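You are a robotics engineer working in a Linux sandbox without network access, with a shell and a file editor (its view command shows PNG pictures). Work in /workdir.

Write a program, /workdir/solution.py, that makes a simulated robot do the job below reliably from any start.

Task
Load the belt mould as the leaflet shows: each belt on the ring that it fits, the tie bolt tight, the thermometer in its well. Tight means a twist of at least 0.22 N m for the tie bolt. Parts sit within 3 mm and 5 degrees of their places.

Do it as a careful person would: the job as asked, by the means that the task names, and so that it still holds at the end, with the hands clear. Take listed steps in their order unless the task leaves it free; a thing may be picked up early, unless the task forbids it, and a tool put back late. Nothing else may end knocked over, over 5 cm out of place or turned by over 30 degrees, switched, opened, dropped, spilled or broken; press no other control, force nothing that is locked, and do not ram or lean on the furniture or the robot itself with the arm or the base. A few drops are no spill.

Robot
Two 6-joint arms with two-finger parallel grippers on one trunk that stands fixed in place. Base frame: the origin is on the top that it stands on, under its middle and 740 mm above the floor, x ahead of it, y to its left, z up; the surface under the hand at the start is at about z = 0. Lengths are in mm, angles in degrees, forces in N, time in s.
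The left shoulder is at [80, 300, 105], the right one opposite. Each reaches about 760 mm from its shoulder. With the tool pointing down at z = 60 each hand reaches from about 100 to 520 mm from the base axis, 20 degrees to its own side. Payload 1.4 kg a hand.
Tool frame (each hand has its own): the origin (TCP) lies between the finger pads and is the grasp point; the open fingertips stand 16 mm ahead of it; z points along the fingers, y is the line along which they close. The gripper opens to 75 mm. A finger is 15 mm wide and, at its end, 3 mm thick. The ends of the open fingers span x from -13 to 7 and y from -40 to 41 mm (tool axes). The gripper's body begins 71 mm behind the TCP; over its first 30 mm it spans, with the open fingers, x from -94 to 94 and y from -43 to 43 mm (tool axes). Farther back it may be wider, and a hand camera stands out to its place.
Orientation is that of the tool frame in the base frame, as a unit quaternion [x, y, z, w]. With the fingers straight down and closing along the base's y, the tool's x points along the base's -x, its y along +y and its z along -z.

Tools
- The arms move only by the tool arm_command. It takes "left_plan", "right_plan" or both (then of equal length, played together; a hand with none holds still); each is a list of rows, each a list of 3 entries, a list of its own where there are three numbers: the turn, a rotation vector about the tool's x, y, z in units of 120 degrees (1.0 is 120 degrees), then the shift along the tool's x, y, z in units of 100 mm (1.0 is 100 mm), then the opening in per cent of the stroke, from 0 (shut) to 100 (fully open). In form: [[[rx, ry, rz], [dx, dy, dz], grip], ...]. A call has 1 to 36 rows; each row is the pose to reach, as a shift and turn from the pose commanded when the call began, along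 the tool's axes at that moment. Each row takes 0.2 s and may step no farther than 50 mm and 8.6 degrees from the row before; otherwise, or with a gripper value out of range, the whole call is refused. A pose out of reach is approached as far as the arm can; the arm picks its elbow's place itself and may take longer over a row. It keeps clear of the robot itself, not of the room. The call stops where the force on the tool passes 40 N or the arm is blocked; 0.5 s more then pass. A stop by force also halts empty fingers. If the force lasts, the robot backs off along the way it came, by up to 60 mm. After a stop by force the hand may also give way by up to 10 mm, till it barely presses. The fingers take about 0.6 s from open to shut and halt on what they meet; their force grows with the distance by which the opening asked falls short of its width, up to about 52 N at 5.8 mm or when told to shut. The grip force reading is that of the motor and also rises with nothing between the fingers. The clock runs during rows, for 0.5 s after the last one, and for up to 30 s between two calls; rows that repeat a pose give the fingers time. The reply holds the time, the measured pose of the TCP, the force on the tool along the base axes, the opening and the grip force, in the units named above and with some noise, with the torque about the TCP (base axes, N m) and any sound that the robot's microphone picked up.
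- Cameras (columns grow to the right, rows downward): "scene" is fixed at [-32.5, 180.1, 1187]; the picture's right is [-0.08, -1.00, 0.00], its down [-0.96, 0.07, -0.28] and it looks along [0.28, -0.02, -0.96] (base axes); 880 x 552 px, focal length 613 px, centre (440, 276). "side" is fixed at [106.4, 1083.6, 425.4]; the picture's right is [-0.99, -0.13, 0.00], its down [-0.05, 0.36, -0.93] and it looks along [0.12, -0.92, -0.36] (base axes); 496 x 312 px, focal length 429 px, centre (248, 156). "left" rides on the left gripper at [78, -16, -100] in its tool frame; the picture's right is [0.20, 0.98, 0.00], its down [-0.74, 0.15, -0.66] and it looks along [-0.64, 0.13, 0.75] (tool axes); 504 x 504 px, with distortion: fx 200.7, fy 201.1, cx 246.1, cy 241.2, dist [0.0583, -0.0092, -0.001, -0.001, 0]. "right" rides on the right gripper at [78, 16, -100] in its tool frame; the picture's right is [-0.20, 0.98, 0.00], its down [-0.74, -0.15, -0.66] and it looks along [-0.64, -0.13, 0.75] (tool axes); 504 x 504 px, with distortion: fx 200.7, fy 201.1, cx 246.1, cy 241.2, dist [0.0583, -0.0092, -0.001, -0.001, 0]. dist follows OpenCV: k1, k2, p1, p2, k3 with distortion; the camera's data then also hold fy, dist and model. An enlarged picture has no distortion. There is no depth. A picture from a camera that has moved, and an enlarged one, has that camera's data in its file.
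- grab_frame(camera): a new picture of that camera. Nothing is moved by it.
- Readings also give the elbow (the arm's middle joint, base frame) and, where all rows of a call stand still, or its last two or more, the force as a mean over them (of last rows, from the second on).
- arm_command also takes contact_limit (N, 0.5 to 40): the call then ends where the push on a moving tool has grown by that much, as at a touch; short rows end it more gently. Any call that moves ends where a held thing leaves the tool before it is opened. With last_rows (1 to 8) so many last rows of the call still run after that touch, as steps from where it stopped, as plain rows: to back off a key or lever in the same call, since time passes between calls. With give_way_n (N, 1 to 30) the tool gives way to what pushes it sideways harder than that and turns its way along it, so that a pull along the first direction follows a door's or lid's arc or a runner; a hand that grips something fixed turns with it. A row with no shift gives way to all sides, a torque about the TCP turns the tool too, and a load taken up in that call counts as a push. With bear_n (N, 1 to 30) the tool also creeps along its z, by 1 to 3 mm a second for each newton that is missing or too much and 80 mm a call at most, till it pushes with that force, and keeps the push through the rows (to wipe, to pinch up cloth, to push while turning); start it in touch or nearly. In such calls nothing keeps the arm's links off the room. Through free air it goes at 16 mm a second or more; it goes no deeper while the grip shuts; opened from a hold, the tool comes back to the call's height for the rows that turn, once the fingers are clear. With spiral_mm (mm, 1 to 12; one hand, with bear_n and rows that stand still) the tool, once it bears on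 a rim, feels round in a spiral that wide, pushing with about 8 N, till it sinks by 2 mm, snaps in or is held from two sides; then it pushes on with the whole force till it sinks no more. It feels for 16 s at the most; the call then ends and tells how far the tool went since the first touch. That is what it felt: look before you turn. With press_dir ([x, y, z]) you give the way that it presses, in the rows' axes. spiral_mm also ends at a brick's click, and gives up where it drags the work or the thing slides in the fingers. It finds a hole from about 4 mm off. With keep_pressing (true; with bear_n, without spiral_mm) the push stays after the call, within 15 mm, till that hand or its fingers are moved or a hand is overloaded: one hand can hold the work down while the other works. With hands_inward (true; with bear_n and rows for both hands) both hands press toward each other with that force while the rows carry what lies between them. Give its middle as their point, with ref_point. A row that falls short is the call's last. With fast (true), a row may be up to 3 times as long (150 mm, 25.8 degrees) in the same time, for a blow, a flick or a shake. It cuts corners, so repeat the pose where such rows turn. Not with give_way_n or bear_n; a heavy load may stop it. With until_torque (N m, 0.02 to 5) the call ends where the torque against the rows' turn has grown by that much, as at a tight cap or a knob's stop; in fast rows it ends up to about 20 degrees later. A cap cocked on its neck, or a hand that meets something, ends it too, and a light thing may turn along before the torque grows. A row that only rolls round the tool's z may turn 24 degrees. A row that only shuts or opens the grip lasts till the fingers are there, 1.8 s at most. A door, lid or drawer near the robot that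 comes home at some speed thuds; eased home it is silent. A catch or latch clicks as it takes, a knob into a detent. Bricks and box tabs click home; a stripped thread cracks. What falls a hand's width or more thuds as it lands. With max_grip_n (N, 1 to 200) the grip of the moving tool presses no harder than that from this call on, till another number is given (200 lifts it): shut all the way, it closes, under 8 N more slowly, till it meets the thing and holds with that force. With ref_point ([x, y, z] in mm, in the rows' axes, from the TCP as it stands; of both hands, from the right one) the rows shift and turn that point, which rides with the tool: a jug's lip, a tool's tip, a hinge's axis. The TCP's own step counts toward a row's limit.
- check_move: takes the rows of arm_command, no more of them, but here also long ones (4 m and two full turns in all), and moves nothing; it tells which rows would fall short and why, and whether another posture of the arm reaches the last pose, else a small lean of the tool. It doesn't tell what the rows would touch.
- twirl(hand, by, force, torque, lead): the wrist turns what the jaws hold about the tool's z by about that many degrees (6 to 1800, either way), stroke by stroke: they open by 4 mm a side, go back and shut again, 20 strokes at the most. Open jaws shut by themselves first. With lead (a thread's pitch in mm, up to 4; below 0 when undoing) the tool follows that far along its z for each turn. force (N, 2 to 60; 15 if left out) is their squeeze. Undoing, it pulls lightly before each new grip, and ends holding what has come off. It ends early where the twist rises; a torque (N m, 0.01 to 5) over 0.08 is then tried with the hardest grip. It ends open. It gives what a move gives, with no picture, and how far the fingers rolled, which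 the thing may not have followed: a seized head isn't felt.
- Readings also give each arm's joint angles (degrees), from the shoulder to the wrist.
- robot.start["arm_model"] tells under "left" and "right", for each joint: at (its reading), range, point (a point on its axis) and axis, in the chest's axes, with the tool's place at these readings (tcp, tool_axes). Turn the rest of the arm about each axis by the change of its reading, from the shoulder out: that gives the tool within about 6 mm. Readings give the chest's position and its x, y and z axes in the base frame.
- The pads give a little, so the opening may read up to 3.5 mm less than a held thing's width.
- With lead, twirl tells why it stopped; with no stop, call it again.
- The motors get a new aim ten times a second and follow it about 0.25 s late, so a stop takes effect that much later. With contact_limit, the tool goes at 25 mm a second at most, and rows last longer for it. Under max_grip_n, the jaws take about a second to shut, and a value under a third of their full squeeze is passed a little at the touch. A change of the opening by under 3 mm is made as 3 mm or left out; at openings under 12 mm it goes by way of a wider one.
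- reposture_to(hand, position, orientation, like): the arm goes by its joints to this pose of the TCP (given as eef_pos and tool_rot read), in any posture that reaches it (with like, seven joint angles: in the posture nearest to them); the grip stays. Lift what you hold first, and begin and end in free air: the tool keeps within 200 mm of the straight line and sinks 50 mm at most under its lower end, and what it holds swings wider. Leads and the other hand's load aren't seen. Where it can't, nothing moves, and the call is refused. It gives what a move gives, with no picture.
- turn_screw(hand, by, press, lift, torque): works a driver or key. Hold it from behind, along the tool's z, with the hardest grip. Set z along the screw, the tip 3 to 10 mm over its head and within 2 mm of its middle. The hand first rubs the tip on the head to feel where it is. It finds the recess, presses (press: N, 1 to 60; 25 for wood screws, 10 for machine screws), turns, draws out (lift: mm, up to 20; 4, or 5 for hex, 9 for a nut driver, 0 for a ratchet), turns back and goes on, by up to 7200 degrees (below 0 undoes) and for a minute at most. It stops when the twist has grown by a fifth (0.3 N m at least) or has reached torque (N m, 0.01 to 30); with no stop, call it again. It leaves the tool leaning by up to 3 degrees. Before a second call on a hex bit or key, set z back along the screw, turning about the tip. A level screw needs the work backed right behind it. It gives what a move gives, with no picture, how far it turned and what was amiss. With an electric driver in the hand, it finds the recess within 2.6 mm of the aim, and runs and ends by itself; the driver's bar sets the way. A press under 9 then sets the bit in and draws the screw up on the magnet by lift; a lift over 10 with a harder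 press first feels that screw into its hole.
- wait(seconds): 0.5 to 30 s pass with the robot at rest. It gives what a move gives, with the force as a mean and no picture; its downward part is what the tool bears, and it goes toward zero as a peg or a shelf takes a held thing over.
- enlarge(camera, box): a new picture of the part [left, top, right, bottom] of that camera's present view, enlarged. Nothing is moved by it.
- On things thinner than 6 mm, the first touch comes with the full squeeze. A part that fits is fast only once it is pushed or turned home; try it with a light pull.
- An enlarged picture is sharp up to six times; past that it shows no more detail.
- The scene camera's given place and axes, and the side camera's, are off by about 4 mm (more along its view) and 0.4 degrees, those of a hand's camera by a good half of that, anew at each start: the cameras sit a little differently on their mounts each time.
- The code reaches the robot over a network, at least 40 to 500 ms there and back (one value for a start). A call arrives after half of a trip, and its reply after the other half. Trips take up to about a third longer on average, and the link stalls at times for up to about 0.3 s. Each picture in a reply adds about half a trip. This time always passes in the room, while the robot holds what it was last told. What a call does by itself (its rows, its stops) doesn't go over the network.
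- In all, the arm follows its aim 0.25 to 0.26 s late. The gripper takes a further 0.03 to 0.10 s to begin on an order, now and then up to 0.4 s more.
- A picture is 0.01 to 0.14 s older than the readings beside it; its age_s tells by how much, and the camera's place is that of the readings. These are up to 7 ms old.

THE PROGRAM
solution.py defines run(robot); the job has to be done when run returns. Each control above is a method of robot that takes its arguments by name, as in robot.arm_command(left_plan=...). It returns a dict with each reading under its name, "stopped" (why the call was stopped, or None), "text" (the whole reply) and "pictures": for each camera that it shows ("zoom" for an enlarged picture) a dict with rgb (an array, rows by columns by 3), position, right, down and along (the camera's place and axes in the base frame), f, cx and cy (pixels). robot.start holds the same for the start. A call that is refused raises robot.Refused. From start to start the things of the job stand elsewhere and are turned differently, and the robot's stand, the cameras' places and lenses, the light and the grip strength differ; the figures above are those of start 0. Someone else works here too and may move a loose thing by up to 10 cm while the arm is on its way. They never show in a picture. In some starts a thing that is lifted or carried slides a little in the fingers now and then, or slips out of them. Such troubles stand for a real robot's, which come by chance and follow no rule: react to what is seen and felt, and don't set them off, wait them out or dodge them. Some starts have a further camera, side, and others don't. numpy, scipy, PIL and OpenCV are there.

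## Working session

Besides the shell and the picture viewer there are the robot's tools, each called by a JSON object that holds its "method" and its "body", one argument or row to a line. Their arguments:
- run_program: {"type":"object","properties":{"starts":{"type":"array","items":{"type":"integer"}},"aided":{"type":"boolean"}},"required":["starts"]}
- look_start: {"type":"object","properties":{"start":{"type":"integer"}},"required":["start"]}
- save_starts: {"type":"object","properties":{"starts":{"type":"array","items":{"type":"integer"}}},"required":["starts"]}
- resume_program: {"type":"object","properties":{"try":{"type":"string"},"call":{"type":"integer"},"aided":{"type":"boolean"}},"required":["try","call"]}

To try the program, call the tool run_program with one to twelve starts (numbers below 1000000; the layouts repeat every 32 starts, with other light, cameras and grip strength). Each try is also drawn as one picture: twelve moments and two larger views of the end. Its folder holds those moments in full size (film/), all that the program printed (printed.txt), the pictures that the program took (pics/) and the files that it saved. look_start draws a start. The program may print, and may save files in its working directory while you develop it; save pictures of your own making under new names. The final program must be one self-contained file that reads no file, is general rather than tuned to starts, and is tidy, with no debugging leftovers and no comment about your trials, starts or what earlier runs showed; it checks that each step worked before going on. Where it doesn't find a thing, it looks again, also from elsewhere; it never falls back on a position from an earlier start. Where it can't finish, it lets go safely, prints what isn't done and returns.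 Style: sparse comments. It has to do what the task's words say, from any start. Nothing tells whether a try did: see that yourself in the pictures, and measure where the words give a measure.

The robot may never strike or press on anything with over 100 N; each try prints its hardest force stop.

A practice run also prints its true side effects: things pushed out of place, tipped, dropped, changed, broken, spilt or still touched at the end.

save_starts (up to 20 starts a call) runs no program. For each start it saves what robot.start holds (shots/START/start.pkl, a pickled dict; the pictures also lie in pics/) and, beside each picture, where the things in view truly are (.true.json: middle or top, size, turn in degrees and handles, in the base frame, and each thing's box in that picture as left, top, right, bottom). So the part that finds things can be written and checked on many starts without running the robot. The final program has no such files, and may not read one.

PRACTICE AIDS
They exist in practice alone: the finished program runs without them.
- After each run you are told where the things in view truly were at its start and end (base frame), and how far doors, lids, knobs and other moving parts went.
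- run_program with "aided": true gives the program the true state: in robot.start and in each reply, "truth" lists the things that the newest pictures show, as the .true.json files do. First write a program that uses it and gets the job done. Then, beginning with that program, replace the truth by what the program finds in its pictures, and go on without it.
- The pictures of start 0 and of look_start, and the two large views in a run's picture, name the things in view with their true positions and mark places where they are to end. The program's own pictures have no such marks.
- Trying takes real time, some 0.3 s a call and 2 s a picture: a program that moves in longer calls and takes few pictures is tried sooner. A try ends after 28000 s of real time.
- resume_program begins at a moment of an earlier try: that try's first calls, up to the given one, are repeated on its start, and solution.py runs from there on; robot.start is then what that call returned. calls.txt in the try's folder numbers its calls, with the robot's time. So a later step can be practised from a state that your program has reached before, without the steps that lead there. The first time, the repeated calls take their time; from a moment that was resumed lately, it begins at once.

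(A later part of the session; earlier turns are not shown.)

```bash
cd /workdir && cat dev/p10*.py dev/p20*.py dev/p30*.py
```

```text
"""Loads the belt mould: rings with their belts, cover, collar, tie bolt, thermometer."""
from copy import copy

import cv2
import numpy as np
from scipy import fft
from scipy.sparse.csgraph import dijkstra
from scipy.spatial import ConvexHull
from scipy.spatial.distance import cdist
from scipy.spatial.transform import Rotation

UP = np.array([0.0, 0.0, 1.0])
inv = np.linalg.inv
norm = np.linalg.norm


# ---------------------------------------------------------------- geometry

def rx(a):
    c, s = np.cos(np.radians(a)), np.sin(np.radians(a))
    return np.array([[1, 0, 0], [0, c, -s], [0, s, c]])


def ry(a):
    c, s = np.cos(np.radians(a)), np.sin(np.radians(a))
    return np.array([[c, 0, s], [0, 1, 0], [-s, 0, c]])


def rz(a):
    c, s = np.cos(np.radians(a)), np.sin(np.radians(a))
    return np.array([[c, -s, 0], [s, c, 0], [0, 0, 1]])


def rot(vector):
    return Rotation.from_rotvec(vector, degrees=True).as_matrix()


def rotvec(R):
    return Rotation.from_matrix(R).as_rotvec(degrees=True)


def pose(R=np.eye(3), p=(0, 0, 0)):
    T = np.eye(4)
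    T[:3, :3], T[:3, 3] = R, p
    return T


def shift(x=0.0, y=0.0, z=0.0):
    return pose(p=(x, y, z))


def apply(T, points):
    return np.asarray(points) @ T[:3, :3].T + T[:3, 3]


def about(R, point):
    return pose(R, point - R @ point)


def unit(v):
    v = np.asarray(v, float)
    return v / np.maximum(norm(v, axis=-1, keepdims=True), 1e-12)


def angle(a, b):
    return np.degrees(np.arccos(np.clip(unit(a) @ unit(b), -1, 1)))


def bearing(v):
    return np.degrees(np.arctan2(v[1], v[0]))


def wrap(a):
    return (a + 180) % 360 - 180


def swing(a, b):
    """The least rotation that takes direction a to direction b."""
    axis = np.cross(a, b)
    if norm(axis) < 1e-9:
        axis = np.cross(a, [0.6, 0.8, 0.01])
    return rot(unit(axis) * angle(a, b))


def blend(A, B, t):
    R = A[:3, :3] @ rot(rotvec(A[:3, :3].T @ B[:3, :3]) * t)
    return pose(R, A[:3, 3] + (B[:3, 3] - A[:3, 3]) * t)


def gap(A, B):
    return norm(A[:3, 3] - B[:3, 3]), norm(rotvec(A[:3, :3].T @ B[:3, :3]))



# ---------------------------------------------------------------- shapes
# Each shape gives its edges, what it hides from an eye, and its distance from points.
# An edge point is (place, tangent, radius); a slender shaft gives its middle line and its radius.

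def columns(*values):
    return np.stack(np.broadcast_arrays(*values), -1)


class Lathe:
    """A solid of revolution about z, from its outline of (radius, height)."""

    def __init__(self, outline, faint=()):
        self.outline = np.array(outline, float)
        self.faint = faint
        self.radius, self.top = self.outline.max(0)
        self.foot = self.outline[:, 1].min()
        self.centre = np.array([0, 0, (self.top + self.foot) / 2])
        self.bound = np.hypot(self.radius, (self.top - self.foot) / 2)
        size = ((self.top - self.foot) * 10 + 5, self.radius * 10 + 5)
        section = np.zeros(np.int32(size), np.uint8)
        cv2.fillPoly(section, [np.int32(np.round((self.outline - [0, self.foot]) * 10 + [0, 2]))], 1)
        self.section = cv2.erode(section, np.ones((3, 3), np.uint8)) > 0

    def inside(self, p):
        r = np.clip(np.hypot(p[..., 0], p[..., 1]) * 10 + 0.5, 0, self.section.shape[1] - 1)
        z = np.clip((p[..., 2] - self.foot) * 10 + 2.5, 0, self.section.shape[0] - 1)
        return self.section[z.astype(int), r.astype(int)]

    def hides(self, points, eye):
        ray = unit(eye - points)
        along = ((self.centre - points) * ray).sum(1)
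        half = self.bound ** 2 - norm(points + along[:, None] * ray - self.centre, axis=1) ** 2
        half = np.sqrt(np.maximum(half, 0))
        near, far = np.maximum(along - half, 0.3), np.minimum(along + half, norm(eye - points, axis=1))
        hidden = np.zeros(len(points), bool)
        i = np.flatnonzero(far > near)
        t = near[i, None] + (far - near)[i, None] * np.linspace(0, 1, 48) ** 1.7
        hidden[i] = self.inside(points[i, None] + t[..., None] * ray[i, None]).any(1)
        return hidden

    def edges(self, eye, step):
        found = []
        facing, away = np.arctan2(eye[1], eye[0]), np.hypot(eye[0], eye[1])
        for i, (r, z) in enumerate(self.outline):
            if r > 0 and i not in self.faint:
                a = facing + np.linspace(0, 2 * np.pi, max(12, int(2 * np.pi * r / step)), endpoint=False)
                found.append(columns(r * np.cos(a), r * np.sin(a), z, -np.sin(a), np.cos(a), 0, 0))
            r2, z2 = self.outline[(i + 1) % len(self.outline)]
            if r == r2 and z2 - z > 2 and 0 < r < away:
                slender = z2 - z > 15 * r
                h = np.linspace(z, z2, max(2, int((z2 - z) / step * (1 + slender))) + 2)[1:-1]
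                for a in [facing] if slender else facing + np.arccos(r / away) * np.array([1, -1]):
                    lift = slender * r * (eye[2] - h) / away
                    found.append(columns(r * np.cos(a), r * np.sin(a), h + lift, 0, 0, 1, r * slender))
        return np.vstack(found)

    def distance(self, p):
        side = np.roll(self.outline, -1, 0) - self.outline
        d = np.stack([np.hypot(p[:, 0], p[:, 1]), p[:, 2]], -1)[:, None] - self.outline
        t = np.clip((d * side).sum(-1) / (side ** 2).sum(-1), 0, 1)
        return norm(d - t[..., None] * side, axis=-1).min(1) * np.where(self.inside(p), -1, 1)


class Hull:
    """A convex solid; its edges are those of the given chains of corners."""

    def __init__(self, corners, chains=()):
        corners = np.array(corners, float)
        self.planes = np.unique(ConvexHull(corners).equations.round(5), axis=0)
        self.lines = [(corners[i], corners[j]) for chain in chains for i, j in zip(chain, chain[1:])]
        self.centre = (corners.min(0) + corners.max(0)) / 2
        self.bound = norm(corners - self.centre, axis=1).max()

    def hides(self, points, eye):
        depth = points @ self.planes[:, :3].T + self.planes[:, 3] + 0.15
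        rate = (eye - points) @ self.planes[:, :3].T + 1e-9
        enter = np.where(rate < 0, -depth / rate, 0).max(1, initial=0)
        leave = np.where(rate > 0, -depth / rate, 1).min(1, initial=1)
        return leave > enter

    def edges(self, eye, step):
        found = []
        for a, b in self.lines:
            t = np.linspace(0.06, 0.94, max(3, int(norm(b - a) / step / 1.5)))
            found.append(columns(*(a + np.outer(t, b - a)).T, *unit(b - a), 0))
        return np.vstack(found)

    def distance(self, p):
        return (p @ self.planes[:, :3].T + self.planes[:, 3]).max(1)


def block(length, width, height, bevel):
    """A box that stands on z = 0, with a bevel round its top."""
    levels = [(bevel, height), (0, height - bevel), (0, min(bevel, 1.0))]
    corners = [(i * (length / 2 - inset), j * (width / 2 - inset), z)
               for inset, z in levels for i, j in ((1, 1), (-1, 1), (-1, -1), (1, -1))]
    return Hull(corners, [(k, k + 1, k + 2, k + 3, k) for k in (0, 4, 8)])


class Body:
    """Shapes fixed to one another."""

    def __init__(self, *members):
        members = [m if isinstance(m, tuple) else (m, np.eye(4)) for m in members]
        self.members = [(shape, T, inv(T)) for shape, T in members]
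        centres = np.array([apply(T, shape.centre) for shape, T in members])
        bounds = np.array([shape.bound for shape, _ in members])
        self.centre = centres[bounds.argmax()]
        self.bound = (norm(centres - self.centre, axis=1) + bounds).max()

    def hides(self, points, eye):
        return np.any([shape.hides(apply(back, points), apply(back, eye)) for shape, _, back in self.members], 0)

    def edges(self, eye, step):
        found = [(shape.edges(apply(back, eye), step), T) for shape, T, back in self.members]
        return np.vstack([np.c_[apply(T, e[:, :3]), e[:, 3:6] @ T[:3, :3].T, e[:, 6]] for e, T in found])

    def distance(self, p):
        return np.min([shape.distance(apply(back, p)) for shape, _, back in self.members], 0)


class Balls:
    """A cluster of balls, as it stands for an arm."""

    def __init__(self, centres, radii):
        self.centres, self.radii = centres, radii
        self.centre = centres.mean(0)
        self.bound = (norm(centres - self.centre, axis=1) + radii).max()

    def hides(self, points, eye):
        far = norm(points - eye, axis=1, keepdims=True)
        along = np.clip((points - eye) / far @ (self.centres - eye).T, 0, far)
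        return (norm(self.centres - eye, axis=1) ** 2 - along ** 2 < self.radii ** 2).any(1)

    def distance(self, p):
        return (cdist(p, self.centres) - self.radii).min(1)


def post(radius, foot, top):
    return Lathe([(0, foot), (radius, foot), (radius, top), (0, top)])


def spigot(z):
    return [(9, z), (9, z + 3.2), (7.4, z + 5), (6.25, z + 5), (4.75, z + 3)]


def ring(size):
    r = size / 2
    return Lathe([(4.75, 0), (r, 0.5), (r, 8), (r - 4, 8), (r - 4, 18.75), (r - 5.57, 21)] + spigot(21),
                 faint=(0, 3, 6))


def belt(size):
    return Lathe([(size / 2 - 3.3, 0), (size / 2, 0), (size / 2, 12), (size / 2 - 3.3, 12)])


def well(radius, foot, top, hole):
    return Lathe([(radius, foot), (radius, top - 1), (radius - 1, top), (hole + 2, top), (hole, top - 3),
                  (hole, foot)], faint=(5,))


WELL_AT = np.array([68.0, 0.0, 48.0])
COVER = Lathe([(4.75, 0), (19, 0.3), (19, 12.9), (18, 14)] + spigot(14), faint=(0, 4))
COLLAR = Lathe([(4.75, 0), (14, 0.4), (14, 16), (6.75, 16), (4.75, 14)], faint=(0,))
BASE = Body(block(180, 120, 18, 2), Lathe([(4.75, 18)] + spigot(18), faint=(0,)),
            (well(10, 18, 48, 2.5), shift(WELL_AT[0])))
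HOLDER = Body(block(130, 60, 12, 1.5), (well(10, 12, 90, 4.75), shift(-35)), (well(10, 12, 42, 2.5), shift(36)))
LEAFLET = Hull([(x, y, z) for y, z in ((-96, 0), (53, 265), (96, 0)) for x in (-210, 210)], [(0, 1, 3, 2, 0)])
ROLL = post(80, 0, 40)
BOARD = Hull([(x, y, z) for x in (-900, 900) for y in (105, 300) for z in (0, 150)])
PEDESTAL = Lathe([(0, 0), (50, 0), (50, 45), (0, 45)])
MAST = Lathe([(0, 0), (58, 0), (58, 45), (38, 70), (38, 600), (0, 600)])
# The bolt and the thermometer have their origin at the tip and their z towards the head.
BOLT = Lathe([(0, 0), (2.8, 0), (4, 2.5), (4, 144), (10, 144), (11, 145), (11, 154), (18.7, 154), (18.7, 168.3),
              (14.5, 168.3), (14.5, 170), (0, 170)], faint=(1, 2, 3, 4, 6, 9))
THERMOMETER = Lathe([(0, 0), (1.9, 3), (1.9, 50.5), (5.5, 50.5), (5.5, 55.5), (17.5, 55.5), (19, 57), (19, 68),
                     (0, 68)], faint=(1, 2, 4))
FINGER = Hull([(-33.4, 0.7, -18.8), (-6.5, -0.4, 12.1), (5, 0.2, 14.5), (5.9, 2.6, 13.8), (6.2, 7.3, -13.5),
               (6.5, 0, -13), (6.5, 0, -45), (-55, 0, -45), (-6, 2.6, 12), (-55, 12, -45), (6.3, 12, -30)],
              [(0, 1, 2, 3, 4)])
FINGER_ROOT = Hull([(6.2, 7.3, -13.5), (6.5, 24.5, -55), (6.5, 0, -13.5), (6.5, 0, -71), (6.5, 27, -66),
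                    (-33, 0, -19), (-78, 0, -71), (-78, 26, -66), (-33, 7, -19)], [(0, 1)])
PALM = Hull([(x, y, z) for x in (-94, -12) for y in (-52, 52) for z in (-60, -200)])


def fingers(opening):
    mirror = pose(np.diag([1.0, -1.0, 1.0]))
    return Body(*[(shape, M @ shift(0, opening / 2))
                  for shape in (FINGER, FINGER_ROOT) for M in (np.eye(4), mirror)])

# ---------------------------------------------------------------- pictures

def sample(image, px):
    flat = px.reshape(-1, 2).astype(np.float32)
    padded = np.resize(flat, (-(-len(flat) // 1024), 1024, 2))
    values = cv2.remap(image, padded, None, cv2.INTER_LINEAR)
    return values.reshape(-1, *image.shape[2:])[:len(flat)].reshape(*px.shape[:-1], *image.shape[2:])


def lab_of(rgb):
    return cv2.cvtColor(rgb.astype(np.float32) / 255, cv2.COLOR_RGB2Lab)


class Edges:
    """The edges of a colour picture; ridges holds their direction as a doubled angle.

    With steel, they are those of grey and black things against colour, without highlights.
    """

    def __init__(self, rgb, steel=False):
        light, a, b = cv2.split(lab_of(rgb))
        channels = light, 0.7 * a, 0.7 * b
        if steel:
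            red, green, blue = cv2.split(np.log(rgb.astype(np.float32) + 25))
            channels = np.minimum(light, 38), 45 * (red - blue), 25 * (red - green)
        smooth = cv2.merge([cv2.GaussianBlur(c, (0, 0), sigma) for c, sigma in zip(channels, (0.9, 1.1, 1.1))])
        self.gx = cv2.Scharr(smooth, -1, 1, 0, scale=1 / 32)
        self.gy = cv2.Scharr(smooth, -1, 0, 1, scale=1 / 32)
        total = np.ones((1, 3))
        a, b = cv2.transform(self.gx ** 2 - self.gy ** 2, total), cv2.transform(2 * self.gx * self.gy, total)
        power = cv2.magnitude(a, b) + 1e-9
        strength = np.sqrt(power)
        self.floor = float(np.clip(2.5 * np.median(strength[::3, ::3]), 0.45, 1.3))
        dx, dy = cv2.polarToCart(None, cv2.phase(a, b) / 2)
        x, y = np.meshgrid(*[np.arange(n, dtype=np.float32) for n in rgb.shape[1::-1]], sparse=True)
        ahead = cv2.remap(strength, x + dx, y + dy, cv2.INTER_LINEAR)
        behind = cv2.remap(strength, x - dx, y - dy, cv2.INTER_LINEAR)
        weight = np.clip(strength / self.floor - 1, 0, 1) * (strength >= ahead) * (strength > behind)
        self.ridges = np.dstack([weight * a / power, weight * b / power])
        self.blurred = {}

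    def oriented(self, sigma):
        if sigma not in self.blurred:
            self.blurred[sigma] = cv2.GaussianBlur(self.ridges, (0, 0), sigma) * np.float32(2.5 * sigma)
        return self.blurred[sigma]

    def edge_offsets(self, px, normals, reach):
        """How far along each normal the nearest clear edge lies (nan where there is none)."""
        steps = np.arange(-np.ceil(reach) - 1, np.ceil(reach) + 1.1, 0.5)
        at = px[:, None] + steps[:, None] * normals[:, None]
        gx, gy = sample(self.gx, at), sample(self.gy, at)
        nx, ny = normals[:, 0, None, None], normals[:, 1, None, None]
        across, lengthwise = norm(gx * nx + gy * ny, axis=2), norm(gy * nx - gx * ny, axis=2)
        left, mid, right = across[:, :-4], across[:, 2:-2], across[:, 4:]
        peak = (mid >= across[:, 1:-3]) & (mid > across[:, 3:-1]) & (mid > self.floor)
        peak &= lengthwise[:, 2:-2] < 0.6 * mid
        merit = peak * np.minimum(mid / self.floor, 4) ** 0.5 * np.exp(-(steps[2:-2] / reach) ** 2 * 2)
        best = np.arange(len(px)), merit.argmax(1)
        bend = np.minimum(left[best] - 2 * mid[best] + right[best], -1e-6)
        fine = np.clip(0.5 * (left[best] - right[best]) / bend, -0.5, 0.5)
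        return np.where(merit[best] > 0, steps[2:-2][best[1]] + fine, np.nan)

    def bar_offsets(self, px, normals, radii, reach):
        """How far along each normal the middle of a bar lies, whose sides may seem to be drawn in."""
        steps = np.arange(-reach - 0.5, reach + 0.6, 0.25)
        halves = np.outer(radii, [0.55, 0.7, 0.85, 1.0]) + 0.4
        at = px[:, None, None] + (steps[:, None] + np.multiply.outer([-1, 1], halves[:, None]))[..., None] * normals[:, None, None]
        nx, ny = normals.T[..., None, None, None]
        before, after = sample(self.gx, at) * nx + sample(self.gy, at) * ny
        strength = np.sqrt(np.maximum(-(before * after).sum(-1), 0)).mean(-1)
        best = strength.argmax(1)
        clear = (strength.max(1) > 0.5 * self.floor) & (0 < best) & (best < len(steps) - 1)
        return np.where(clear, steps[best], np.nan)


class View:
    """A picture with its camera's pose T, and the shapes known to stand in the way."""

    def __init__(self, picture, camera=None):
        self.rgb, self.camera = picture['rgb'], camera
        self.size = np.array(self.rgb.shape[1::-1])
        axes = np.array([picture['right'], picture['down'], picture['along']]).T
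        self.T = pose(rot(rotvec(axes)), picture['position'])
        self.f = np.array([picture['f'], picture.get('fy', picture['f'])])
        self.c = np.array([picture['cx'], picture['cy']]) - 0.5
        self.dist = picture.get('dist')
        self.screens, self.traced, self.edges = [], {}, None

    def part(self, point, radius, steel=False):
        """The part of the view round a point, with its edges."""
        centre, half = self.project(point), radius * self.scale(point) * 1.2 + 12
        low = np.int32(np.clip((centre - half) // 48 * 48, 0, self.size - 48))
        high = np.int32(np.clip((centre + half) // 48 * 48 + 48, low + 48, self.size))
        part, key = copy(self), (*low, *high, steel)
        part.rgb, part.c, part.size = self.rgb[low[1]:high[1], low[0]:high[0]], self.c - low, high - low
        if key not in self.traced:
            if sum(edges.gx.size for edges in self.traced.values()) > 3e6:
                self.traced.clear()
            self.traced[key] = Edges(part.rgb, steel)
        part.edges = self.traced[key]
        return part

    def colours(self, px):
        return lab_of(sample(self.rgb, px)[None])[0]

    @property
    def eye(self):
        return self.T[:3, 3]

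    def project(self, points):
        p = (points - self.eye) @ self.T[:3, :3]
        xy = p[..., :2] / np.maximum(p[..., 2:], 1.0)
        if self.dist is not None:
            k1, k2, p1, p2, k3 = self.dist
            xy = np.clip(xy, -2, 2)
            x, y, r2 = xy[..., 0], xy[..., 1], np.minimum((xy ** 2).sum(-1), 4.0)
            k = 1 + r2 * (k1 + r2 * (k2 + r2 * k3))
            xy = np.stack([x * k + 2 * p1 * x * y + p2 * (r2 + 2 * x * x),
                           y * k + 2 * p2 * x * y + p1 * (r2 + 2 * y * y)], -1)
        return xy * self.f + self.c

    def rays(self, px):
        xy = (np.asarray(px, float) - self.c) / self.f
        if self.dist is not None:
            flat = cv2.undistortPoints(xy.reshape(-1, 1, 2), np.eye(3), np.array(self.dist, float))
            xy = flat.reshape(xy.shape)
        return np.concatenate([xy, np.ones_like(xy[..., :1])], -1) @ self.T[:3, :3].T

    def ground(self, px, z=0.0):
        ray = self.rays(px)
        return self.eye + ray * ((z - self.eye[2]) / ray[..., 2:])

    def scale(self, points):
        """Pixels per mm."""
        return self.f[0] / np.maximum((points - self.eye) @ self.T[:3, 2], 20.0)

    def shows(self, points, screens=()):
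        px = self.project(points)
        seen = ((px > 3) & (px < self.size - 4)).all(-1) & ((points - self.eye) @ self.T[:3, 2] > 10)
        rays = unit(points - self.eye)
        for screen, S in self.screens + list(screens):
            towards = apply(S, screen.centre) - self.eye
            behind = np.flatnonzero(seen & (towards @ towards - (rays @ towards) ** 2 < screen.bound ** 2))
            for k in range(0, len(behind), 4000):
                i = behind[k:k + 4000]
                seen[i] = ~screen.hides(apply(inv(S), points[i]), apply(inv(S), self.eye))
        return seen


class Contour:
    """The visible edges of a shape at pose T in one view, as points in the base frame."""

    def __init__(self, view, shape, T, spacing=5.0, most=700):
        self.view = view
        eye = apply(inv(T), view.eye)
        edges = shape.edges(eye, max(spacing / view.scale(apply(T, shape.centre)), 0.6))
        edges = edges[np.linspace(0, len(edges) - 1, min(len(edges), 2 * most)).astype(int)]
        edges = edges[~shape.hides(edges[:, :3], eye)]
        shown = view.shows(apply(T, edges[:, :3]))
        self.share = shown.sum() / max(len(edges), 1)
        self.points = apply(T, edges[shown, :3])
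        self.px, self.radii = view.project(self.points), edges[shown, 6] * view.scale(self.points)
        along = unit(view.project(self.points + 0.1 * edges[shown, 3:6] @ T[:3, :3].T) - self.px)
        self.normals = np.c_[-along[:, 1], along[:, 0]]
        self.double = np.c_[self.normals[:, 0] ** 2 - self.normals[:, 1] ** 2,
                            2 * self.normals[:, 0] * self.normals[:, 1]].astype(np.float32)
        self.sides = self.normals * (0.8 * self.radii * np.resize([1, 1, -1, -1], len(self.px)))[:, None]

    def scores(self, px, sigma, every=1):
        """How well the picture's edges match, for many placings px of these points."""
        match = (sample(self.view.edges.oriented(sigma), px + self.sides[::every]) * self.double[::every]).sum(-1)
        return np.clip(match, -0.3, 1.0).mean(-1)

    def offsets(self, reach):
        offsets = self.view.edges.edge_offsets(self.px, self.normals, reach)
        bar = self.radii > 0
        if bar.any():
            offsets[bar] = self.view.edges.bar_offsets(self.px[bar], self.normals[bar], self.radii[bar], reach)
        return offsets

    def support(self):
        reach = np.clip(0.3 * self.view.scale(self.points[0]), 1.3, 2.2)
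        return float(np.mean(np.abs(self.offsets(reach + 1)) < reach))


def freedom(shifts, turns=(0, 0, 0), axes=np.eye(3)):
    """Rows of likely motions (mm, degrees) along and about the given axes."""
    rows = [np.r_[axes[:, i] * s, 0, 0, 0] for i, s in enumerate(shifts) if s]
    rows += [np.r_[0, 0, 0, axes[:, i] * s] for i, s in enumerate(turns) if s]
    return np.array(rows)


def moved(points, motions, pivot):
    R = Rotation.from_rotvec(motions[:, 3:], degrees=True).as_matrix()
    return (points - pivot) @ R.transpose(0, 2, 1) + pivot + motions[:, None, :3]


def displaced(T, motion, pivot):
    return shift(*motion[:3]) @ about(rot(motion[3:]), pivot) @ T


class Fit:
    """A shape's pose found from the edges in a view, as amounts x of the free motions."""

    def __init__(self, view, shape, T, free, steel=False, search=True):
        self.shape, self.free, self.pivot = shape, free, apply(T, shape.centre)
        self.view = view.part(self.pivot, shape.bound + 2 * norm(free[:, :3], axis=0).max(), steel)
        self.start = self.T = T
        self.support = self.share = best = 0.0
        for seed in self.search() if search else [np.zeros(len(free))]:
            x, contour, firmness = self.refine(seed)
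            if contour and contour.support() * contour.share ** 0.3 > best:
                self.T, self.x, self.firmness = self.at(x), x, firmness
                self.support, self.share = contour.support(), contour.share
                self.count = self.support * len(contour.px)
                best = self.support * self.share ** 0.3

    def at(self, x):
        return displaced(self.start, x @ self.free, self.pivot)

    def contour(self, x, **options):
        contour = Contour(self.view, self.shape, self.at(x), **options)
        return contour if len(contour.px) >= 8 else None

    def placed(self, contour, x, xs, every=1):
        rest = apply(self.start @ inv(self.at(x)), contour.points[::every])
        return self.view.project(moved(rest, xs @ self.free, self.pivot))

    def slopes(self, contour, x):
        px = self.placed(contour, x, x + np.vstack([0 * x, 0.01 * np.eye(len(x))]))
        return ((px[1:] - px[0]) * contour.normals).sum(-1).T * 100

    def search(self):
        """Particles over the free motions, on ever sharper edges; gives a few distinct poses."""
        n = len(self.free)
        x = np.zeros(n)
        contour = self.contour(x, most=200)
        if not contour:
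            return []
        slopes = self.slopes(contour, x)
        stiffness = slopes.T @ slopes / len(slopes)
        widest = np.sqrt(np.linalg.eigvalsh(stiffness)[-1])
        blurs = [s for s in (12.0, 8.0, 5.0, 3.0) if s < widest / 2.5] + [2.0, 1.3]
        random = np.random.default_rng(0)
        xs = random.normal(size=(800 * len(blurs), n))
        xs[0] = 0
        for level, blur in enumerate(blurs):
            jitter = np.linalg.cholesky(inv(stiffness / blur ** 2 + 4 * np.eye(n)))
            if level:
                x = xs[0]
                contour = self.contour(x, most=200)
                if not contour:
                    return []
            for _ in range(3):
                every = 3 if len(xs) > 1000 else 1
                merit = contour.scores(self.placed(contour, x, xs, every), blur, every) - 0.006 * (xs ** 2).sum(1)
                elite = self.distinct(xs[np.argsort(-merit)[:300]], stiffness, 0.8 * blur, 20)
                children = np.repeat(elite, 20, 0)
                xs = np.vstack([elite, children + random.normal(size=children.shape) @ jitter.T * 0.7])
        return self.distinct(elite, stiffness, 2.0, 3)

    @staticmethod
    def distinct(xs, stiffness, apart, most):
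        kept = []
        while len(xs) and len(kept) < most:
            kept.append(xs[0])
            d = xs - xs[0]
            xs = xs[((d @ stiffness) * d).sum(1) > apart ** 2]
        return np.array(kept)

    def refine(self, x):
        for reach in (3.5, 2.5, 1.5):
            contour = self.contour(x)
            if not contour:
                return x, None, None
            offsets = contour.offsets(reach)
            J, offsets = self.slopes(contour, x)[~np.isnan(offsets)], offsets[~np.isnan(offsets)]
            step = 0 * x
            for _ in range(4):
                weight = 0.3 / (1 + ((offsets - J @ step) / (0.35 * reach)) ** 2) ** 2
                H = (J.T * weight) @ J
                step = np.linalg.solve(H + np.eye(len(x)), (J.T * weight) @ offsets - x)
            x = x + step
        return x, self.contour(x), H / (weight.sum() + 1e-9)


def stitched(wide, tiles, zoom):
    """One large picture from enlarged parts of a wide one."""
    size = np.int32(np.array(wide['rgb'].shape[1::-1]) * zoom)
    whole = dict(wide, f=wide['f'] * zoom, cx=wide['cx'] * zoom, cy=wide['cy'] * zoom)
    whole['rgb'] = cv2.resize(wide['rgb'], tuple(size), interpolation=cv2.INTER_CUBIC)
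    for tile in tiles:
        k = whole['f'] / tile['f']
        M = np.array([[k, 0, whole['cx'] - 0.5 - k * (tile['cx'] - 0.5)],
                      [0, k, whole['cy'] - 0.5 - k * (tile['cy'] - 0.5)]])
        inside = cv2.warpAffine(np.ones(tile['rgb'].shape[:2], np.uint8), M, tuple(size), flags=cv2.INTER_NEAREST)
        part = cv2.warpAffine(tile['rgb'], M, tuple(size), flags=cv2.INTER_CUBIC, borderMode=cv2.BORDER_REPLICATE)
        gain = np.divide(cv2.mean(whole['rgb'], inside)[:3], cv2.mean(part, inside)[:3])
        cv2.copyTo(cv2.transform(part, np.diag(gain)), inside, whole['rgb'])
    return whole
```

```bash
cd /workdir && cat dev/p35*.py dev/p40*.py dev/p50*.py
```

```text
# ---------------------------------------------------------------- finding things

SIZES = (60, 54, 48, 42, 36)
ROUND = {f'{kind} {size}': make(size) for size in SIZES for kind, make in (('ring', ring), ('belt', belt))}
ROUND.update(cover=COVER, collar=COLLAR)
SHAPES = dict(ROUND, base=BASE, holder=HOLDER, bolt=BOLT, thermometer=THERMOMETER, leaflet=LEAFLET, roll=ROLL)
RODS = ('bolt', 'thermometer')
ON_DIAL = pose(rx(180), (0, 0, 68))
ON_TABLE = freedom((5, 5, 0))

# Where to look (radius, height) and the ranges of lightness, chroma and hue to be seen there.
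PAINTS = {f'ring {size}': ((size / 4 + 2, 21), (45, 101), (0, 20), None) for size in SIZES}
PAINTS.update({'belt 60': ((28.4, 12), (20, 95), (22, 130), (120, 175)),
               'belt 54': ((25.4, 12), (20, 95), (18, 130), (220, 300)),
               'belt 48': ((22.4, 12), (50, 101), (0, 24), None),
               'belt 42': ((19.4, 12), (15, 85), (30, 130), (10, 52)),
               'belt 36': ((16.4, 12), (35, 95), (40, 130), (45, 80)),
               'cover': ((14, 14), (0, 62), (0, 20), None),
               'collar': ((10, 16), (35, 101), (32, 130), (65, 105)),
               'bolt': ((17, 162), (0, 45), (0, 22), None),
               'thermometer': ((12, 56), (25, 101), (0, 28), None),
               'base': ((40, 18), (10, 80), (0, 20), None),
               'holder': ((20, 12), (15, 90), (20, 130), (235, 310)),
               'roll': ((50, 40), (60, 101), (0, 20), None)})


def colourful(lab):
    """True on the wooden top and other coloured things, false on paper, metal and the robot."""
    return (np.hypot(lab[..., 1], lab[..., 2]) > 18) & (lab[..., 0] > 22)


def painted(view, name, T):
    (radius, z), *ranges = PAINTS[name]
    a = np.linspace(0, 2 * np.pi, 24, endpoint=False)
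    points = apply(T, np.c_[radius * np.cos(a), radius * np.sin(a), np.full(24, z)])
    lab = view.colours(view.project(points))[view.shows(points)]
    values = lab[:, 0], np.hypot(lab[:, 1], lab[:, 2]), np.degrees(np.arctan2(lab[:, 2], lab[:, 1])) % 360
    right = np.all([(span[0] <= v) & (v <= span[1]) for v, span in zip(values, ranges) if span], 0)
    return right.sum() > 0.4 * len(right)


def merit(name, fit):
    """How well a fit stands for the named thing: by its edges, its colour and the table round it."""
    view = fit.view
    contour = Contour(view, fit.shape, fit.T, most=150)
    if len(contour.px) < 8:
        return 0.0
    aside = contour.normals * (1.5 + 3 * view.scale(fit.T[:3, 3]) + contour.radii)[:, None]
    px = np.vstack([contour.px + aside, contour.px - aside])
    points = view.ground(px, -1.0)
    around = px[view.shows(points, [(fit.shape, fit.T)])]
    table = colourful(view.colours(around)).mean() if len(around) else 0
    shaft = (np.abs(contour.offsets(3)) < 2)[contour.radii > 0]
    doubts = min(1, 0.45 + 0.65 * table), 1 if painted(view, name, fit.T) else 0.6, (shaft.sum() + 4) / (len(shaft) + 4)
    return fit.support * fit.share ** 0.3 * np.prod(doubts)


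def circle(radius):
    outward = np.exp(2j * np.pi * np.arange(60) / 60)
    return radius * outward, outward


def strokes(*lines):
    """Points and outward normals (as complex numbers) of clockwise lines (x, y, x, y), mirrored in x."""
    parts = [np.linspace(a + 1j * b, c + 1j * d, int(np.hypot(c - a, d - b) / 2.5) + 2) for a, b, c, d in lines]
    points = np.concatenate(parts)
    outward = np.concatenate([1j * np.exp(1j * np.angle(np.gradient(p))) for p in parts])
    return np.r_[points, points.conj()], np.r_[outward, outward.conj()]


def rectangle(length, width):
    x, y = length / 2, width / 2
    return strokes((-x, 0, -x, y), (-x, y, x, y), (x, y, x, 0))


def lying(middle, height, incline):
    """The pose of a rod that lies along x, given a point of its axis and how its head is raised."""
    return shift(z=height) @ pose(ry(90 - incline)) @ shift(z=-middle)


PLATES = {'base': rectangle(178, 118), 'holder': rectangle(129, 59)}
LYING = {'bolt': (strokes((-80, 3.2, 55, 3.2), (68, 8, 68, 18), (70, 19, 84, 19), (85, 18, 85, 0)), 4,
                  [lying(85, 12, 6), lying(85, 18, 9), lying(85, 17, 1)]),
         'thermometer': (strokes((-30, 1.9, 12, 1.9), (20, 6, 20, 18), (22, 19, 33, 19), (35, 18, 35, 0)), 10,
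                         [lying(34, 12, 19), lying(34, 20, 0), lying(34, 16, 10)])}


def rod_freedom(T, reach=4.0, turn=6.0):
    along = unit(T[:3, 2] * [1, 1, 0])
    return freedom((reach, reach, 3), (0, turn, turn), np.c_[along, np.cross(UP, along), UP])


class Search:
    """Seeks things in a view by their outlines, with the view laid out flat on the table."""

    def __init__(self, view, low=(-150, -800), high=(860, 800)):
        self.view, self.low = view, np.array(low, float)
        x, y = np.meshgrid(np.arange(low[0], high[0], 4.0), np.arange(low[1], high[1], 4.0))
        points = np.stack([x + 1.5, y + 1.5, np.full_like(x, 13)], -1)
        px = cv2.resize(view.project(points).astype(np.float32), None, fx=4, fy=4)
        flat = cv2.remap(view.rgb, px, None, cv2.INTER_LINEAR, borderMode=cv2.BORDER_REPLICATE)
        seen = view.shows(points.reshape(-1, 3)).reshape(x.shape).astype(np.float32)
        table = cv2.GaussianBlur(colourful(lab_of(flat)).astype(np.float32), (0, 0), 0.8)
        self.levels = {}
        for level, cell, blur in (('fine', 2, 1.6), ('coarse', 4, 4.0), ('steel', 2, 2.0)):
            mask = cv2.resize(seen, None, fx=4 / cell, fy=4 / cell)
            field = Edges(flat, level == 'steel').oriented(blur)[::cell, ::cell] @ np.complex64([1, 1j])
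            layers = np.array([field / np.maximum(np.abs(field), 1), table[::cell, ::cell] - 0.5]) * mask
            self.levels[level] = cell, fft.fft2(layers, [fft.next_fast_len(n + 100 // cell) for n in mask.shape])
        radii = np.arange(12.5, 31, 1.5)
        self.circles = [(T, radii[i]) for T, i in self.matches([circle(r) for r in radii], [0], 'fine', 50, 12)]

    def matches(self, outlines, yaws, level, most, apart, grey=False):
        """The best places (pose, number of the outline) of any of the outlines."""
        cell, spectra = self.levels[level]
        best, which = np.zeros(spectra.shape[1:], np.float32), np.zeros(spectra.shape[1:], int)
        trials = [(i, yaw) for i in range(len(outlines)) for yaw in yaws]
        for k, (i, yaw) in enumerate(trials):
            points, outward = np.array(outlines[i]) * np.exp(1j * np.radians(yaw))
            kernel = np.zeros(spectra.shape, np.complex64)
            for layer, offset, weight in ((0, 0, outward ** 2), (1, 3 * cell, 0.4), (1, -cell, -0.6 * grey)):
                at = (points + offset * outward) / cell
                np.add.at(kernel[layer], (np.rint(at.imag).astype(int), np.rint(at.real).astype(int)), weight)
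            score = fft.ifft2((spectra * fft.fft2(kernel).conj()).sum(0)).real / len(points)
            which[score > best] = k
            best = np.maximum(best, score)
        found = []
        while len(found) < most and best.max() > 0.3:
            row, column = np.unravel_index(best.argmax(), best.shape)
            i, yaw = trials[which[row, column]]
            found.append((pose(rz(yaw), (*(self.low + [column * cell, row * cell]), 0)), i))
            cv2.circle(best, (int(column), int(row)), int(apart / cell), 0, -1)
        return found

    def glance(self, name, T, span):
        """A quick match of a thing near the pose T: its score and its pose."""
        shape = SHAPES[name]
        middle = apply(T, shape.centre)
        view = self.view.part(middle, max(shape.bound, 35) + span, name in RODS)
        contour = Contour(view, shape, T, most=80)
        if contour.share < 0.4:
            return 0.0, T
        offsets = np.mgrid[-span:span + 1:1.25, -span:span + 1:1.25, 0:1].reshape(3, -1).T
        steps = view.project(middle + offsets) - view.project(middle)
        scores = contour.scores(contour.px + steps[:, None], max(1.3, round(view.scale(middle))))
        T = shift(*offsets[scores.argmax()]) @ T
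        return scores.max() * (1 if painted(view, name, T) else 0.5), T

    def guesses(self, name):
        """Groups of rough poses of a thing: (poses, their freedom, how far off, how many to try)."""
        if name in ROUND or name == 'thermometer':
            rest = ON_DIAL if name == 'thermometer' else np.eye(4)
            yield [T @ rest for T, radius in self.circles if -7.5 < radius - SHAPES[name].radius < 4], ON_TABLE, 10, 3
        if name in PLATES:
            places = self.matches([PLATES[name]], range(0, 180, 5), 'coarse', 6, 25, grey=name == 'base')
            poses = [T @ pose(rz(yaw)) for T, _ in places for yaw in (-2, 0, 2, 178, 180, 182)]
            yield poses, freedom((4, 4, 0), (0, 0, 2.5)), 8, 6
        if name == 'roll':
            yield [T for T, _ in self.matches([circle(82)], [0], 'coarse', 4, 30)], ON_TABLE, 28, 2
        if name in RODS:
            outline, step, rests = LYING[name]
            places = self.matches([outline], range(0, 360, step), 'steel', 20, 10, grey=True)
            yield [T @ pose(rz(yaw)) @ rest for T, _ in places for yaw in (0, 180) for rest in rests], None, 10, 5

    def candidates(self, name, allowed):
        """Poses that the named thing may have, as (merit, name, pose)."""
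        for poses, free, span, count in self.guesses(name):
            glances = sorted((self.glance(name, T, span) for T in poses if allowed(name, T)), key=lambda g: -g[0])
            for T in [T for score, T in glances[:count] if score > 0.15]:
                moves = rod_freedom(T) if free is None else free
                fit = Fit(self.view, SHAPES[name], T, moves, name in RODS, search=name in RODS)
                yield merit(name, fit), name, fit.T


# ---------------------------------------------------------------- kinematics

SIDES = {'left': 1, 'right': -1}
LOWEST = np.array([-145.0, -85, 5, -85, -85, -114])
HIGHEST = np.array([145.0, 115, 172, 86, 85, 114])
LINKS = [((0, 0, 64), 2), ((20, 0, 41), 1), ((0, 0, 264), 1), ((245, 0, 60), 1), ((74, 0, 0), 2), ((0, 0, 0), 0)]
FLANGE = pose(ry(90), (166.27, 0, -44))


def arm_foot(hand):
    return np.array([60.0, 300.0 * SIDES[hand], 0.0])


def link_frames(hand, q):
    """Frames of the six links and of the tool, for joint angles q of any leading shape."""
    a = np.radians(np.asarray(q, float) - [0, 0, 90, 0, 0, 0])
    frames = [shift(*arm_foot(hand))]
    for j, (offset, axis) in enumerate(LINKS):
        step = np.tile(shift(*offset), a.shape[:-1] + (1, 1))
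        u, v = (axis + 1) % 3, (axis + 2) % 3
        step[..., u, u] = step[..., v, v] = np.cos(a[..., j])
        step[..., v, u] = np.sin(a[..., j])
        step[..., u, v] = -step[..., v, u]
        frames.append(frames[-1] @ step)
    return frames[1:] + [frames[-1] @ FLANGE]


def forward(hand, q):
    return link_frames(hand, q)[-1]


def inverse(hand, T):
    """Joint angles for tool poses T of any leading shape; nan where out of reach."""
    R = T[..., :3, :3]
    x, y, z = np.moveaxis(T[..., :3, 3] - R @ [44, 0, 166.27] - arm_foot(hand) - 105 * UP, -1, 0)
    turn = np.arctan2(y, x)
    radial = np.stack([np.cos(turn), np.sin(turn), 0 * turn], -1)
    across = np.stack([-np.sin(turn), np.cos(turn), 0 * turn], -1)
    sway = np.arcsin(np.clip((R[..., 2] * across).sum(-1), -1, 1))
    pitch = np.arctan2(-R[..., 2, 2], (R[..., 2] * radial).sum(-1))
    roll = np.arctan2((R[..., 0] * across).sum(-1), (R[..., 1] * across).sum(-1))
    u, v = np.hypot(x, y) - 20 - 74 * np.cos(pitch), z + 74 * np.sin(pitch)
    fore = np.hypot(245, 60)
    cosine = (u * u + v * v - 264 ** 2 - fore ** 2) / (2 * 264 * fore)
    bend = np.arccos(np.where(np.abs(cosine) <= 1, cosine, np.nan))
    lean = np.arctan2(u, v) - np.arctan2(fore * np.sin(bend), 264 + fore * cosine)
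    elbow = bend + np.arctan2(60, 245)
    return np.degrees(np.stack([turn, lean, elbow, pitch - lean - elbow + np.pi / 2, sway, roll], -1))


def slack(q):
    """Degrees left to the nearest joint limit."""
    return np.nan_to_num(np.minimum(q - LOWEST, HIGHEST - q).min(-1), nan=-99)


def downward(point, yaw, tilt=0.0):
    """A tool pose with the fingers down, leaning by tilt towards the bearing yaw."""
    return pose(rz(yaw) @ ry(180 - tilt), point)


def beads(a, b, count):
    return np.linspace(a, b, count)


ARM_BALLS = [
    (1, beads((0, 0, 0, 50), (0, 0, 264, 50), 7)),
    (2, beads((55, 0, 55, 40), (245, 0, 60, 42), 5)),
    (3, np.array([(50, 0, 0, 40), (74, 0, 45, 40)])),
    (5, beads((10, 0, 0, 38), (60, 0, 0, 33), 3))]
FINGER_BALLS = np.vstack([
    beads((4, 1.5, 13, 2), (3, 3.5, -14, 4), 6), beads((-5, 1.5, 12, 2), (-30, 4, -17, 4), 7),
    beads((-1, 1.5, 13, 2), (-14, 4, -15, 4), 4),
    beads((-1, 6, -26, 8), (-6, 14, -58, 15), 3), beads((-36, 6, -28, 8), (-60, 14, -58, 15), 3),
    beads((-18, 6, -26, 8), (-33, 14, -58, 15), 3)])


def body_balls(hand):
    """Balls (x, y, z, radius) that cover the gripper's body and its camera, in the tool frame."""
    side = -16 * SIDES[hand]
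    body = [(x, y, -86, 18) for x in (-76, -50, -22) for y in (-30, 0, 30)]
    return np.vstack([body, beads((86, side, -108, 21), (10, side / 2, -125, 14), 4)])


def hand_balls(hand, opening):
    finger = FINGER_BALLS + [0, opening / 2, 0, 0]
    return np.vstack([finger, finger * [1, -1, 1, 1], body_balls(hand)])


def load_balls(shape, T):
    """Balls that cover a turned part, held at the pose T."""
    balls = []
    for z in np.linspace(shape.foot + 3, shape.top - 3, int((shape.top - shape.foot) / 11) + 2):
        r = np.flatnonzero(shape.section[int(z * 10) - 25:int(z * 10) + 30].any(0)).max() / 10
        around = circle(r - 3)[0][::6] if r > 7 else np.zeros(1)
        balls.append(columns(around.real, around.imag, z, 3.5 if r > 7 else r + 1))
    balls = np.vstack(balls)
    return np.c_[apply(T, balls[:, :3]), balls[:, 3]]


def arm_balls(hand, q, carried):
    """Centres and radii of the balls that cover the arm and what rides with its tool."""
    frames = link_frames(hand, q)
    groups = ARM_BALLS + [(6, carried)]
    centres = [balls[:, :3] @ np.swapaxes(frames[i][..., :3, :3], -1, -2) + frames[i][..., None, :3, 3]
               for i, balls in groups]
    return np.concatenate(centres, -2), np.concatenate([balls[:, 3] for _, balls in groups])


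# ---------------------------------------------------------------- arms

class Trouble(Exception):
    """A step went wrong; it may be tried again."""


class Estimate:
    """A Kalman filter over named groups of numbers."""

    def __init__(self):
        self.x, self.P, self.slots = np.zeros(0), np.zeros((0, 0)), {}

    def __getitem__(self, key):
        return self.x[self.slots[key]]

    def reset(self, key, mean, sigma):
        if key not in self.slots:
            self.slots[key] = len(self.x) + np.arange(len(sigma))
            self.x, self.P = np.pad(self.x, (0, len(sigma))), np.pad(self.P, (0, len(sigma)))
        i = self.slots[key]
        self.P[i] = self.P[:, i] = 0
        self.x[i], self.P[i, i] = mean, np.square(sigma)

    def fade(self, key, kept, sigma):
        """Lets a group drift back towards its unknown state."""
        i = self.slots[key]
        self.x[i] *= kept
        self.P[i] *= kept
        self.P[:, i] *= kept
        self.P[i, i] += (1 - kept ** 2) * np.square(sigma)

    def slopes(self, keys, function):
        value = function()
        H = np.zeros((len(value), len(self.x)))
        for i in np.concatenate([self.slots[key] for key in set(keys)]):
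            if self.P[i, i] > 0:
                self.x[i] += 0.01
                H[:, i] = (function() - value) * 100
                self.x[i] -= 0.01
        return H

    def update(self, H, misfit, gate):
        """Takes in a misfit of unit noise and slopes H, unless it is too large to believe."""
        prior, weight = self.x.copy(), inv(H @ self.P @ H.T + np.eye(len(H)))
        if misfit() @ weight @ misfit() > gate ** 2:
            return False
        gain = self.P @ H.T @ weight
        for _ in range(2):
            self.x = prior + gain @ (H @ (self.x - prior) - misfit())
        self.P -= gain @ H @ self.P
        self.P = (self.P + self.P.T) / 2
        return True


class Frame:
    """A pose that rides on a parent and is known but for the motions in free."""

    def __init__(self, estimate, key, anchor, free, parent=None, pivot=None):
        self.estimate, self.key, self.anchor, self.free, self.parent = estimate, key, anchor, free, parent
        self.pivot = anchor[:3, 3] if pivot is None else pivot
        self.keys = [key] + (parent.keys if parent else [])
        estimate.reset(key, 0, np.arange(6) < len(free))

    @property
    def local(self):
        return displaced(self.anchor, self.estimate[self.key][:len(self.free)] @ self.free, self.pivot)

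    @property
    def pose(self):
        return self.parent.pose @ self.local if self.parent else self.local


def motion(values):
    return pose(rot(values[3:6]), values[:3])


def difference(A, B):
    D = inv(A) @ B
    return np.r_[D[:3, 3], rotvec(D[:3, :3])]


WOBBLE = np.array([0.8, 0.8, 0.8, 0.25, 0.25, 0.25])
STROKE = 75.0
DROOP = np.array([0.05, 0.15, 0.15, 0.25, 0.15, 0.2])
STICKING = np.array([0.12, 0.22, 0.3, 0.2, 0.1, 0.12])
SHAKE = np.array([0.65, 1.0, -1.15, 0.7, 0.6, 0.6])


class Arm:
    """One arm. Its poses are true ones; those that the robot reads or is given are called told."""

    def __init__(self, robot, hand, estimate):
        self.robot, self.hand, self.estimate = robot, hand, estimate
        self.foot = arm_foot(hand)
        # Shift and lean of the foot, zero of each joint, sag of shoulder, elbow and wrist.
        estimate.reset(hand, [4, 0, 0, 0, -0.8, 0, 0, 1, 0, 1, 0, 0, 0, 0, 0.8],
                       [6, 5, 3, 0.6, 1, 0.1, 1.5, 1.2, 1.2, 1.5, 2.5, 3.5, 0.5, 0.5, 0.6])
        self.keys = [hand, hand + ' wobble']
        estimate.reset(self.keys[1], 0, WOBBLE)
        self.read(robot.start)
        self.opening, self.load = STROKE, None
        self.lose_track()
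        mount = inv(self.told) @ View(robot.start['pictures'][hand]).T
        self.camera = Frame(estimate, hand + ' camera', mount, freedom((3, 3, 3), (0.3, 0.3, 0.3)), self)

    def read(self, reply):
        side = SIDES[self.hand]
        angles = np.array(reply[f'{self.hand}_joint angles'])[[0, 1, 3, 4, 5, 6]]
        self.q = angles * [-side, 1, 1, 1, side, -side] - [0, 0, 0, 0, 90 * side, 0]
        self.told = pose(forward(self.hand, self.q)[:3, :3], reply[f'{self.hand}_eef_pos'])
        self.rounding = inv(forward(self.hand, self.q)) @ self.told
        self.width = reply[f'{self.hand}_gripper_width']
        self.reply = reply

    def bent(self, q):
        """The true joint angles for told ones, and the true pose of the arm's stand."""
        errors = self.estimate[self.hand]
        levers = np.sin(np.radians(np.cumsum(q[..., 1:4], -1) - [0, 14, 0]))
        q = q + errors[6:12]
        q[..., 1:4] += errors[12:15] * levers
        return q, shift(*self.foot) @ motion(errors) @ shift(*-self.foot)

    @property
    def wobble(self):
        """The error that holds only near the present posture."""
        return motion(self.estimate[self.keys[1]])

    def at(self, q):
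        true, stand = self.bent(q)
        return stand @ forward(self.hand, true) @ self.wobble

    @property
    def pose(self):
        return self.at(self.q) @ self.rounding

    def joints(self, T):
        """Told joint angles that bring the tool to the true pose T."""
        stand = self.bent(self.q)[1]
        true = q = inverse(self.hand, inv(stand) @ T @ inv(self.wobble))
        for _ in range(2):
            q = q + true - self.bent(q)[0]
        return q

    def balls(self, q, carried):
        true, stand = self.bent(q)
        centres, radii = arm_balls(self.hand, true, carried)
        return apply(stand, centres), radii

    def lose_track(self):
        """Rows count from the pose last commanded, which is not read; it is learnt from where the arm settles."""
        self.sent, self.track = self.told, Estimate()
        free = freedom((8, 8, 8), (1.5, 1.5, 1.5))
        self.offset = Frame(self.track, 'offset', np.eye(4), free, pivot=self.told[:3, 3])
        self.track.reset('droop', 0, DROOP)

    def keep_track(self):
        def misfit():
            return (self.aim - self.q) / STICKING

        self.track.fade('droop', 0.97, DROOP * (3 if self.load == 'bolt' else 1))
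        if not self.track.update(self.track.slopes(['offset', 'droop'], misfit), misfit, 9.0):
            self.lose_track()

    @property
    def command(self):
        return self.offset.pose @ self.sent

    @property
    def aim(self):
        """The joint angles at which the arm should come to rest."""
        q = inverse(self.hand, self.command) + self.track['droop']
        return self.q if np.isnan(q).any() else q

    def play(self, qs, opening=None, **options):
        """Runs one row for each set of joint angles; raises Trouble where the arm is stopped."""
        self.opening = self.opening if opening is None else float(np.clip(opening, 0, STROKE))
        poses = [self.command]
        for T in forward(self.hand, np.array(qs) - self.track['droop']):
            count = int(max(np.divide(gap(poses[-1], T), (48, 8.4)))) + 1
            poses += [blend(poses[-1], T, (k + 1) / count) for k in range(count)]
        for part in np.array_split(np.array(poses[1:]), -(-len(poses[1:]) // 36)):
            rows = [[(rotvec(D[:3, :3]) / 120).tolist(), (D[:3, 3] / 100).tolist(), self.opening / STROKE * 100]
                    for D in inv(self.command) @ part]
            before = self.told
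            self.read(self.robot.arm_command(**{f'{self.hand}_plan': rows}, **options))
            far, turn = gap(before, self.told)
            self.estimate.fade(self.keys[1], np.exp(-0.06 - far / 150 - turn / 30), WOBBLE)
            self.track.fade('droop', np.exp(-far / 300 - turn / 60), DROOP * (3 if self.load == 'bolt' else 1))
            self.sent = inv(self.offset.pose) @ part[-1]
            short = [key for key in self.reply if 'out of reach' in key]
            if self.reply['stopped'] or short:
                self.lose_track()
                raise Trouble(f'{self.hand} arm stopped: {self.reply["stopped"] or self.reply[short[0]]}')

    def line(self, T, step, start=None):
        """Joint angles along a straight line of the tool to the pose T."""
        start = self.at(self.aim) if start is None else start
        far, turn = gap(start, T)
        count = int(np.ceil(max(far / step, turn / 5, 1)))
        qs = self.joints(np.array([blend(start, T, (k + 1) / count) for k in range(count)]))
        if slack(qs).min() < -1.5:
            raise Trouble(f'{self.hand} arm cannot reach')
        return list(qs)

    def settle(self, qs, opening=None, shake=1.6, shaking=0.0, free=True, **options):
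        """Runs rows, then a fading shake that frees the joints from their friction."""
        sizes = np.r_[np.full(len(qs), shaking), np.linspace(shake, 0.25, 14), 0]
        qs = np.array(list(qs) + [qs[-1]] * 15)
        shake = (sizes * (-1) ** np.arange(len(qs))[::-1])[:, None] * SHAKE
        room = np.minimum(qs - LOWEST, HIGHEST - qs).min(0) + 1.5
        self.play(qs + np.clip(shake, -np.abs(room), np.abs(room)), opening, **options)
        if free:
            self.keep_track()

    def go(self, T, step=15, within=np.inf, point=(0, 0, 0), **options):
        """Moves in a straight line, and settles anew while a point of the tool rests too far off; gives how far."""
        aim = T
        for _ in range(5):
            self.settle(self.line(aim, step), **options)
            miss = apply(T, point) - apply(self.pose, point)
            if not within < norm(miss) < 7:
                break
            aim = shift(*0.35 * miss) @ aim
        return norm(miss)

    def grip(self, opening, **options):
        self.play([self.aim] * 3, opening, **options)
```

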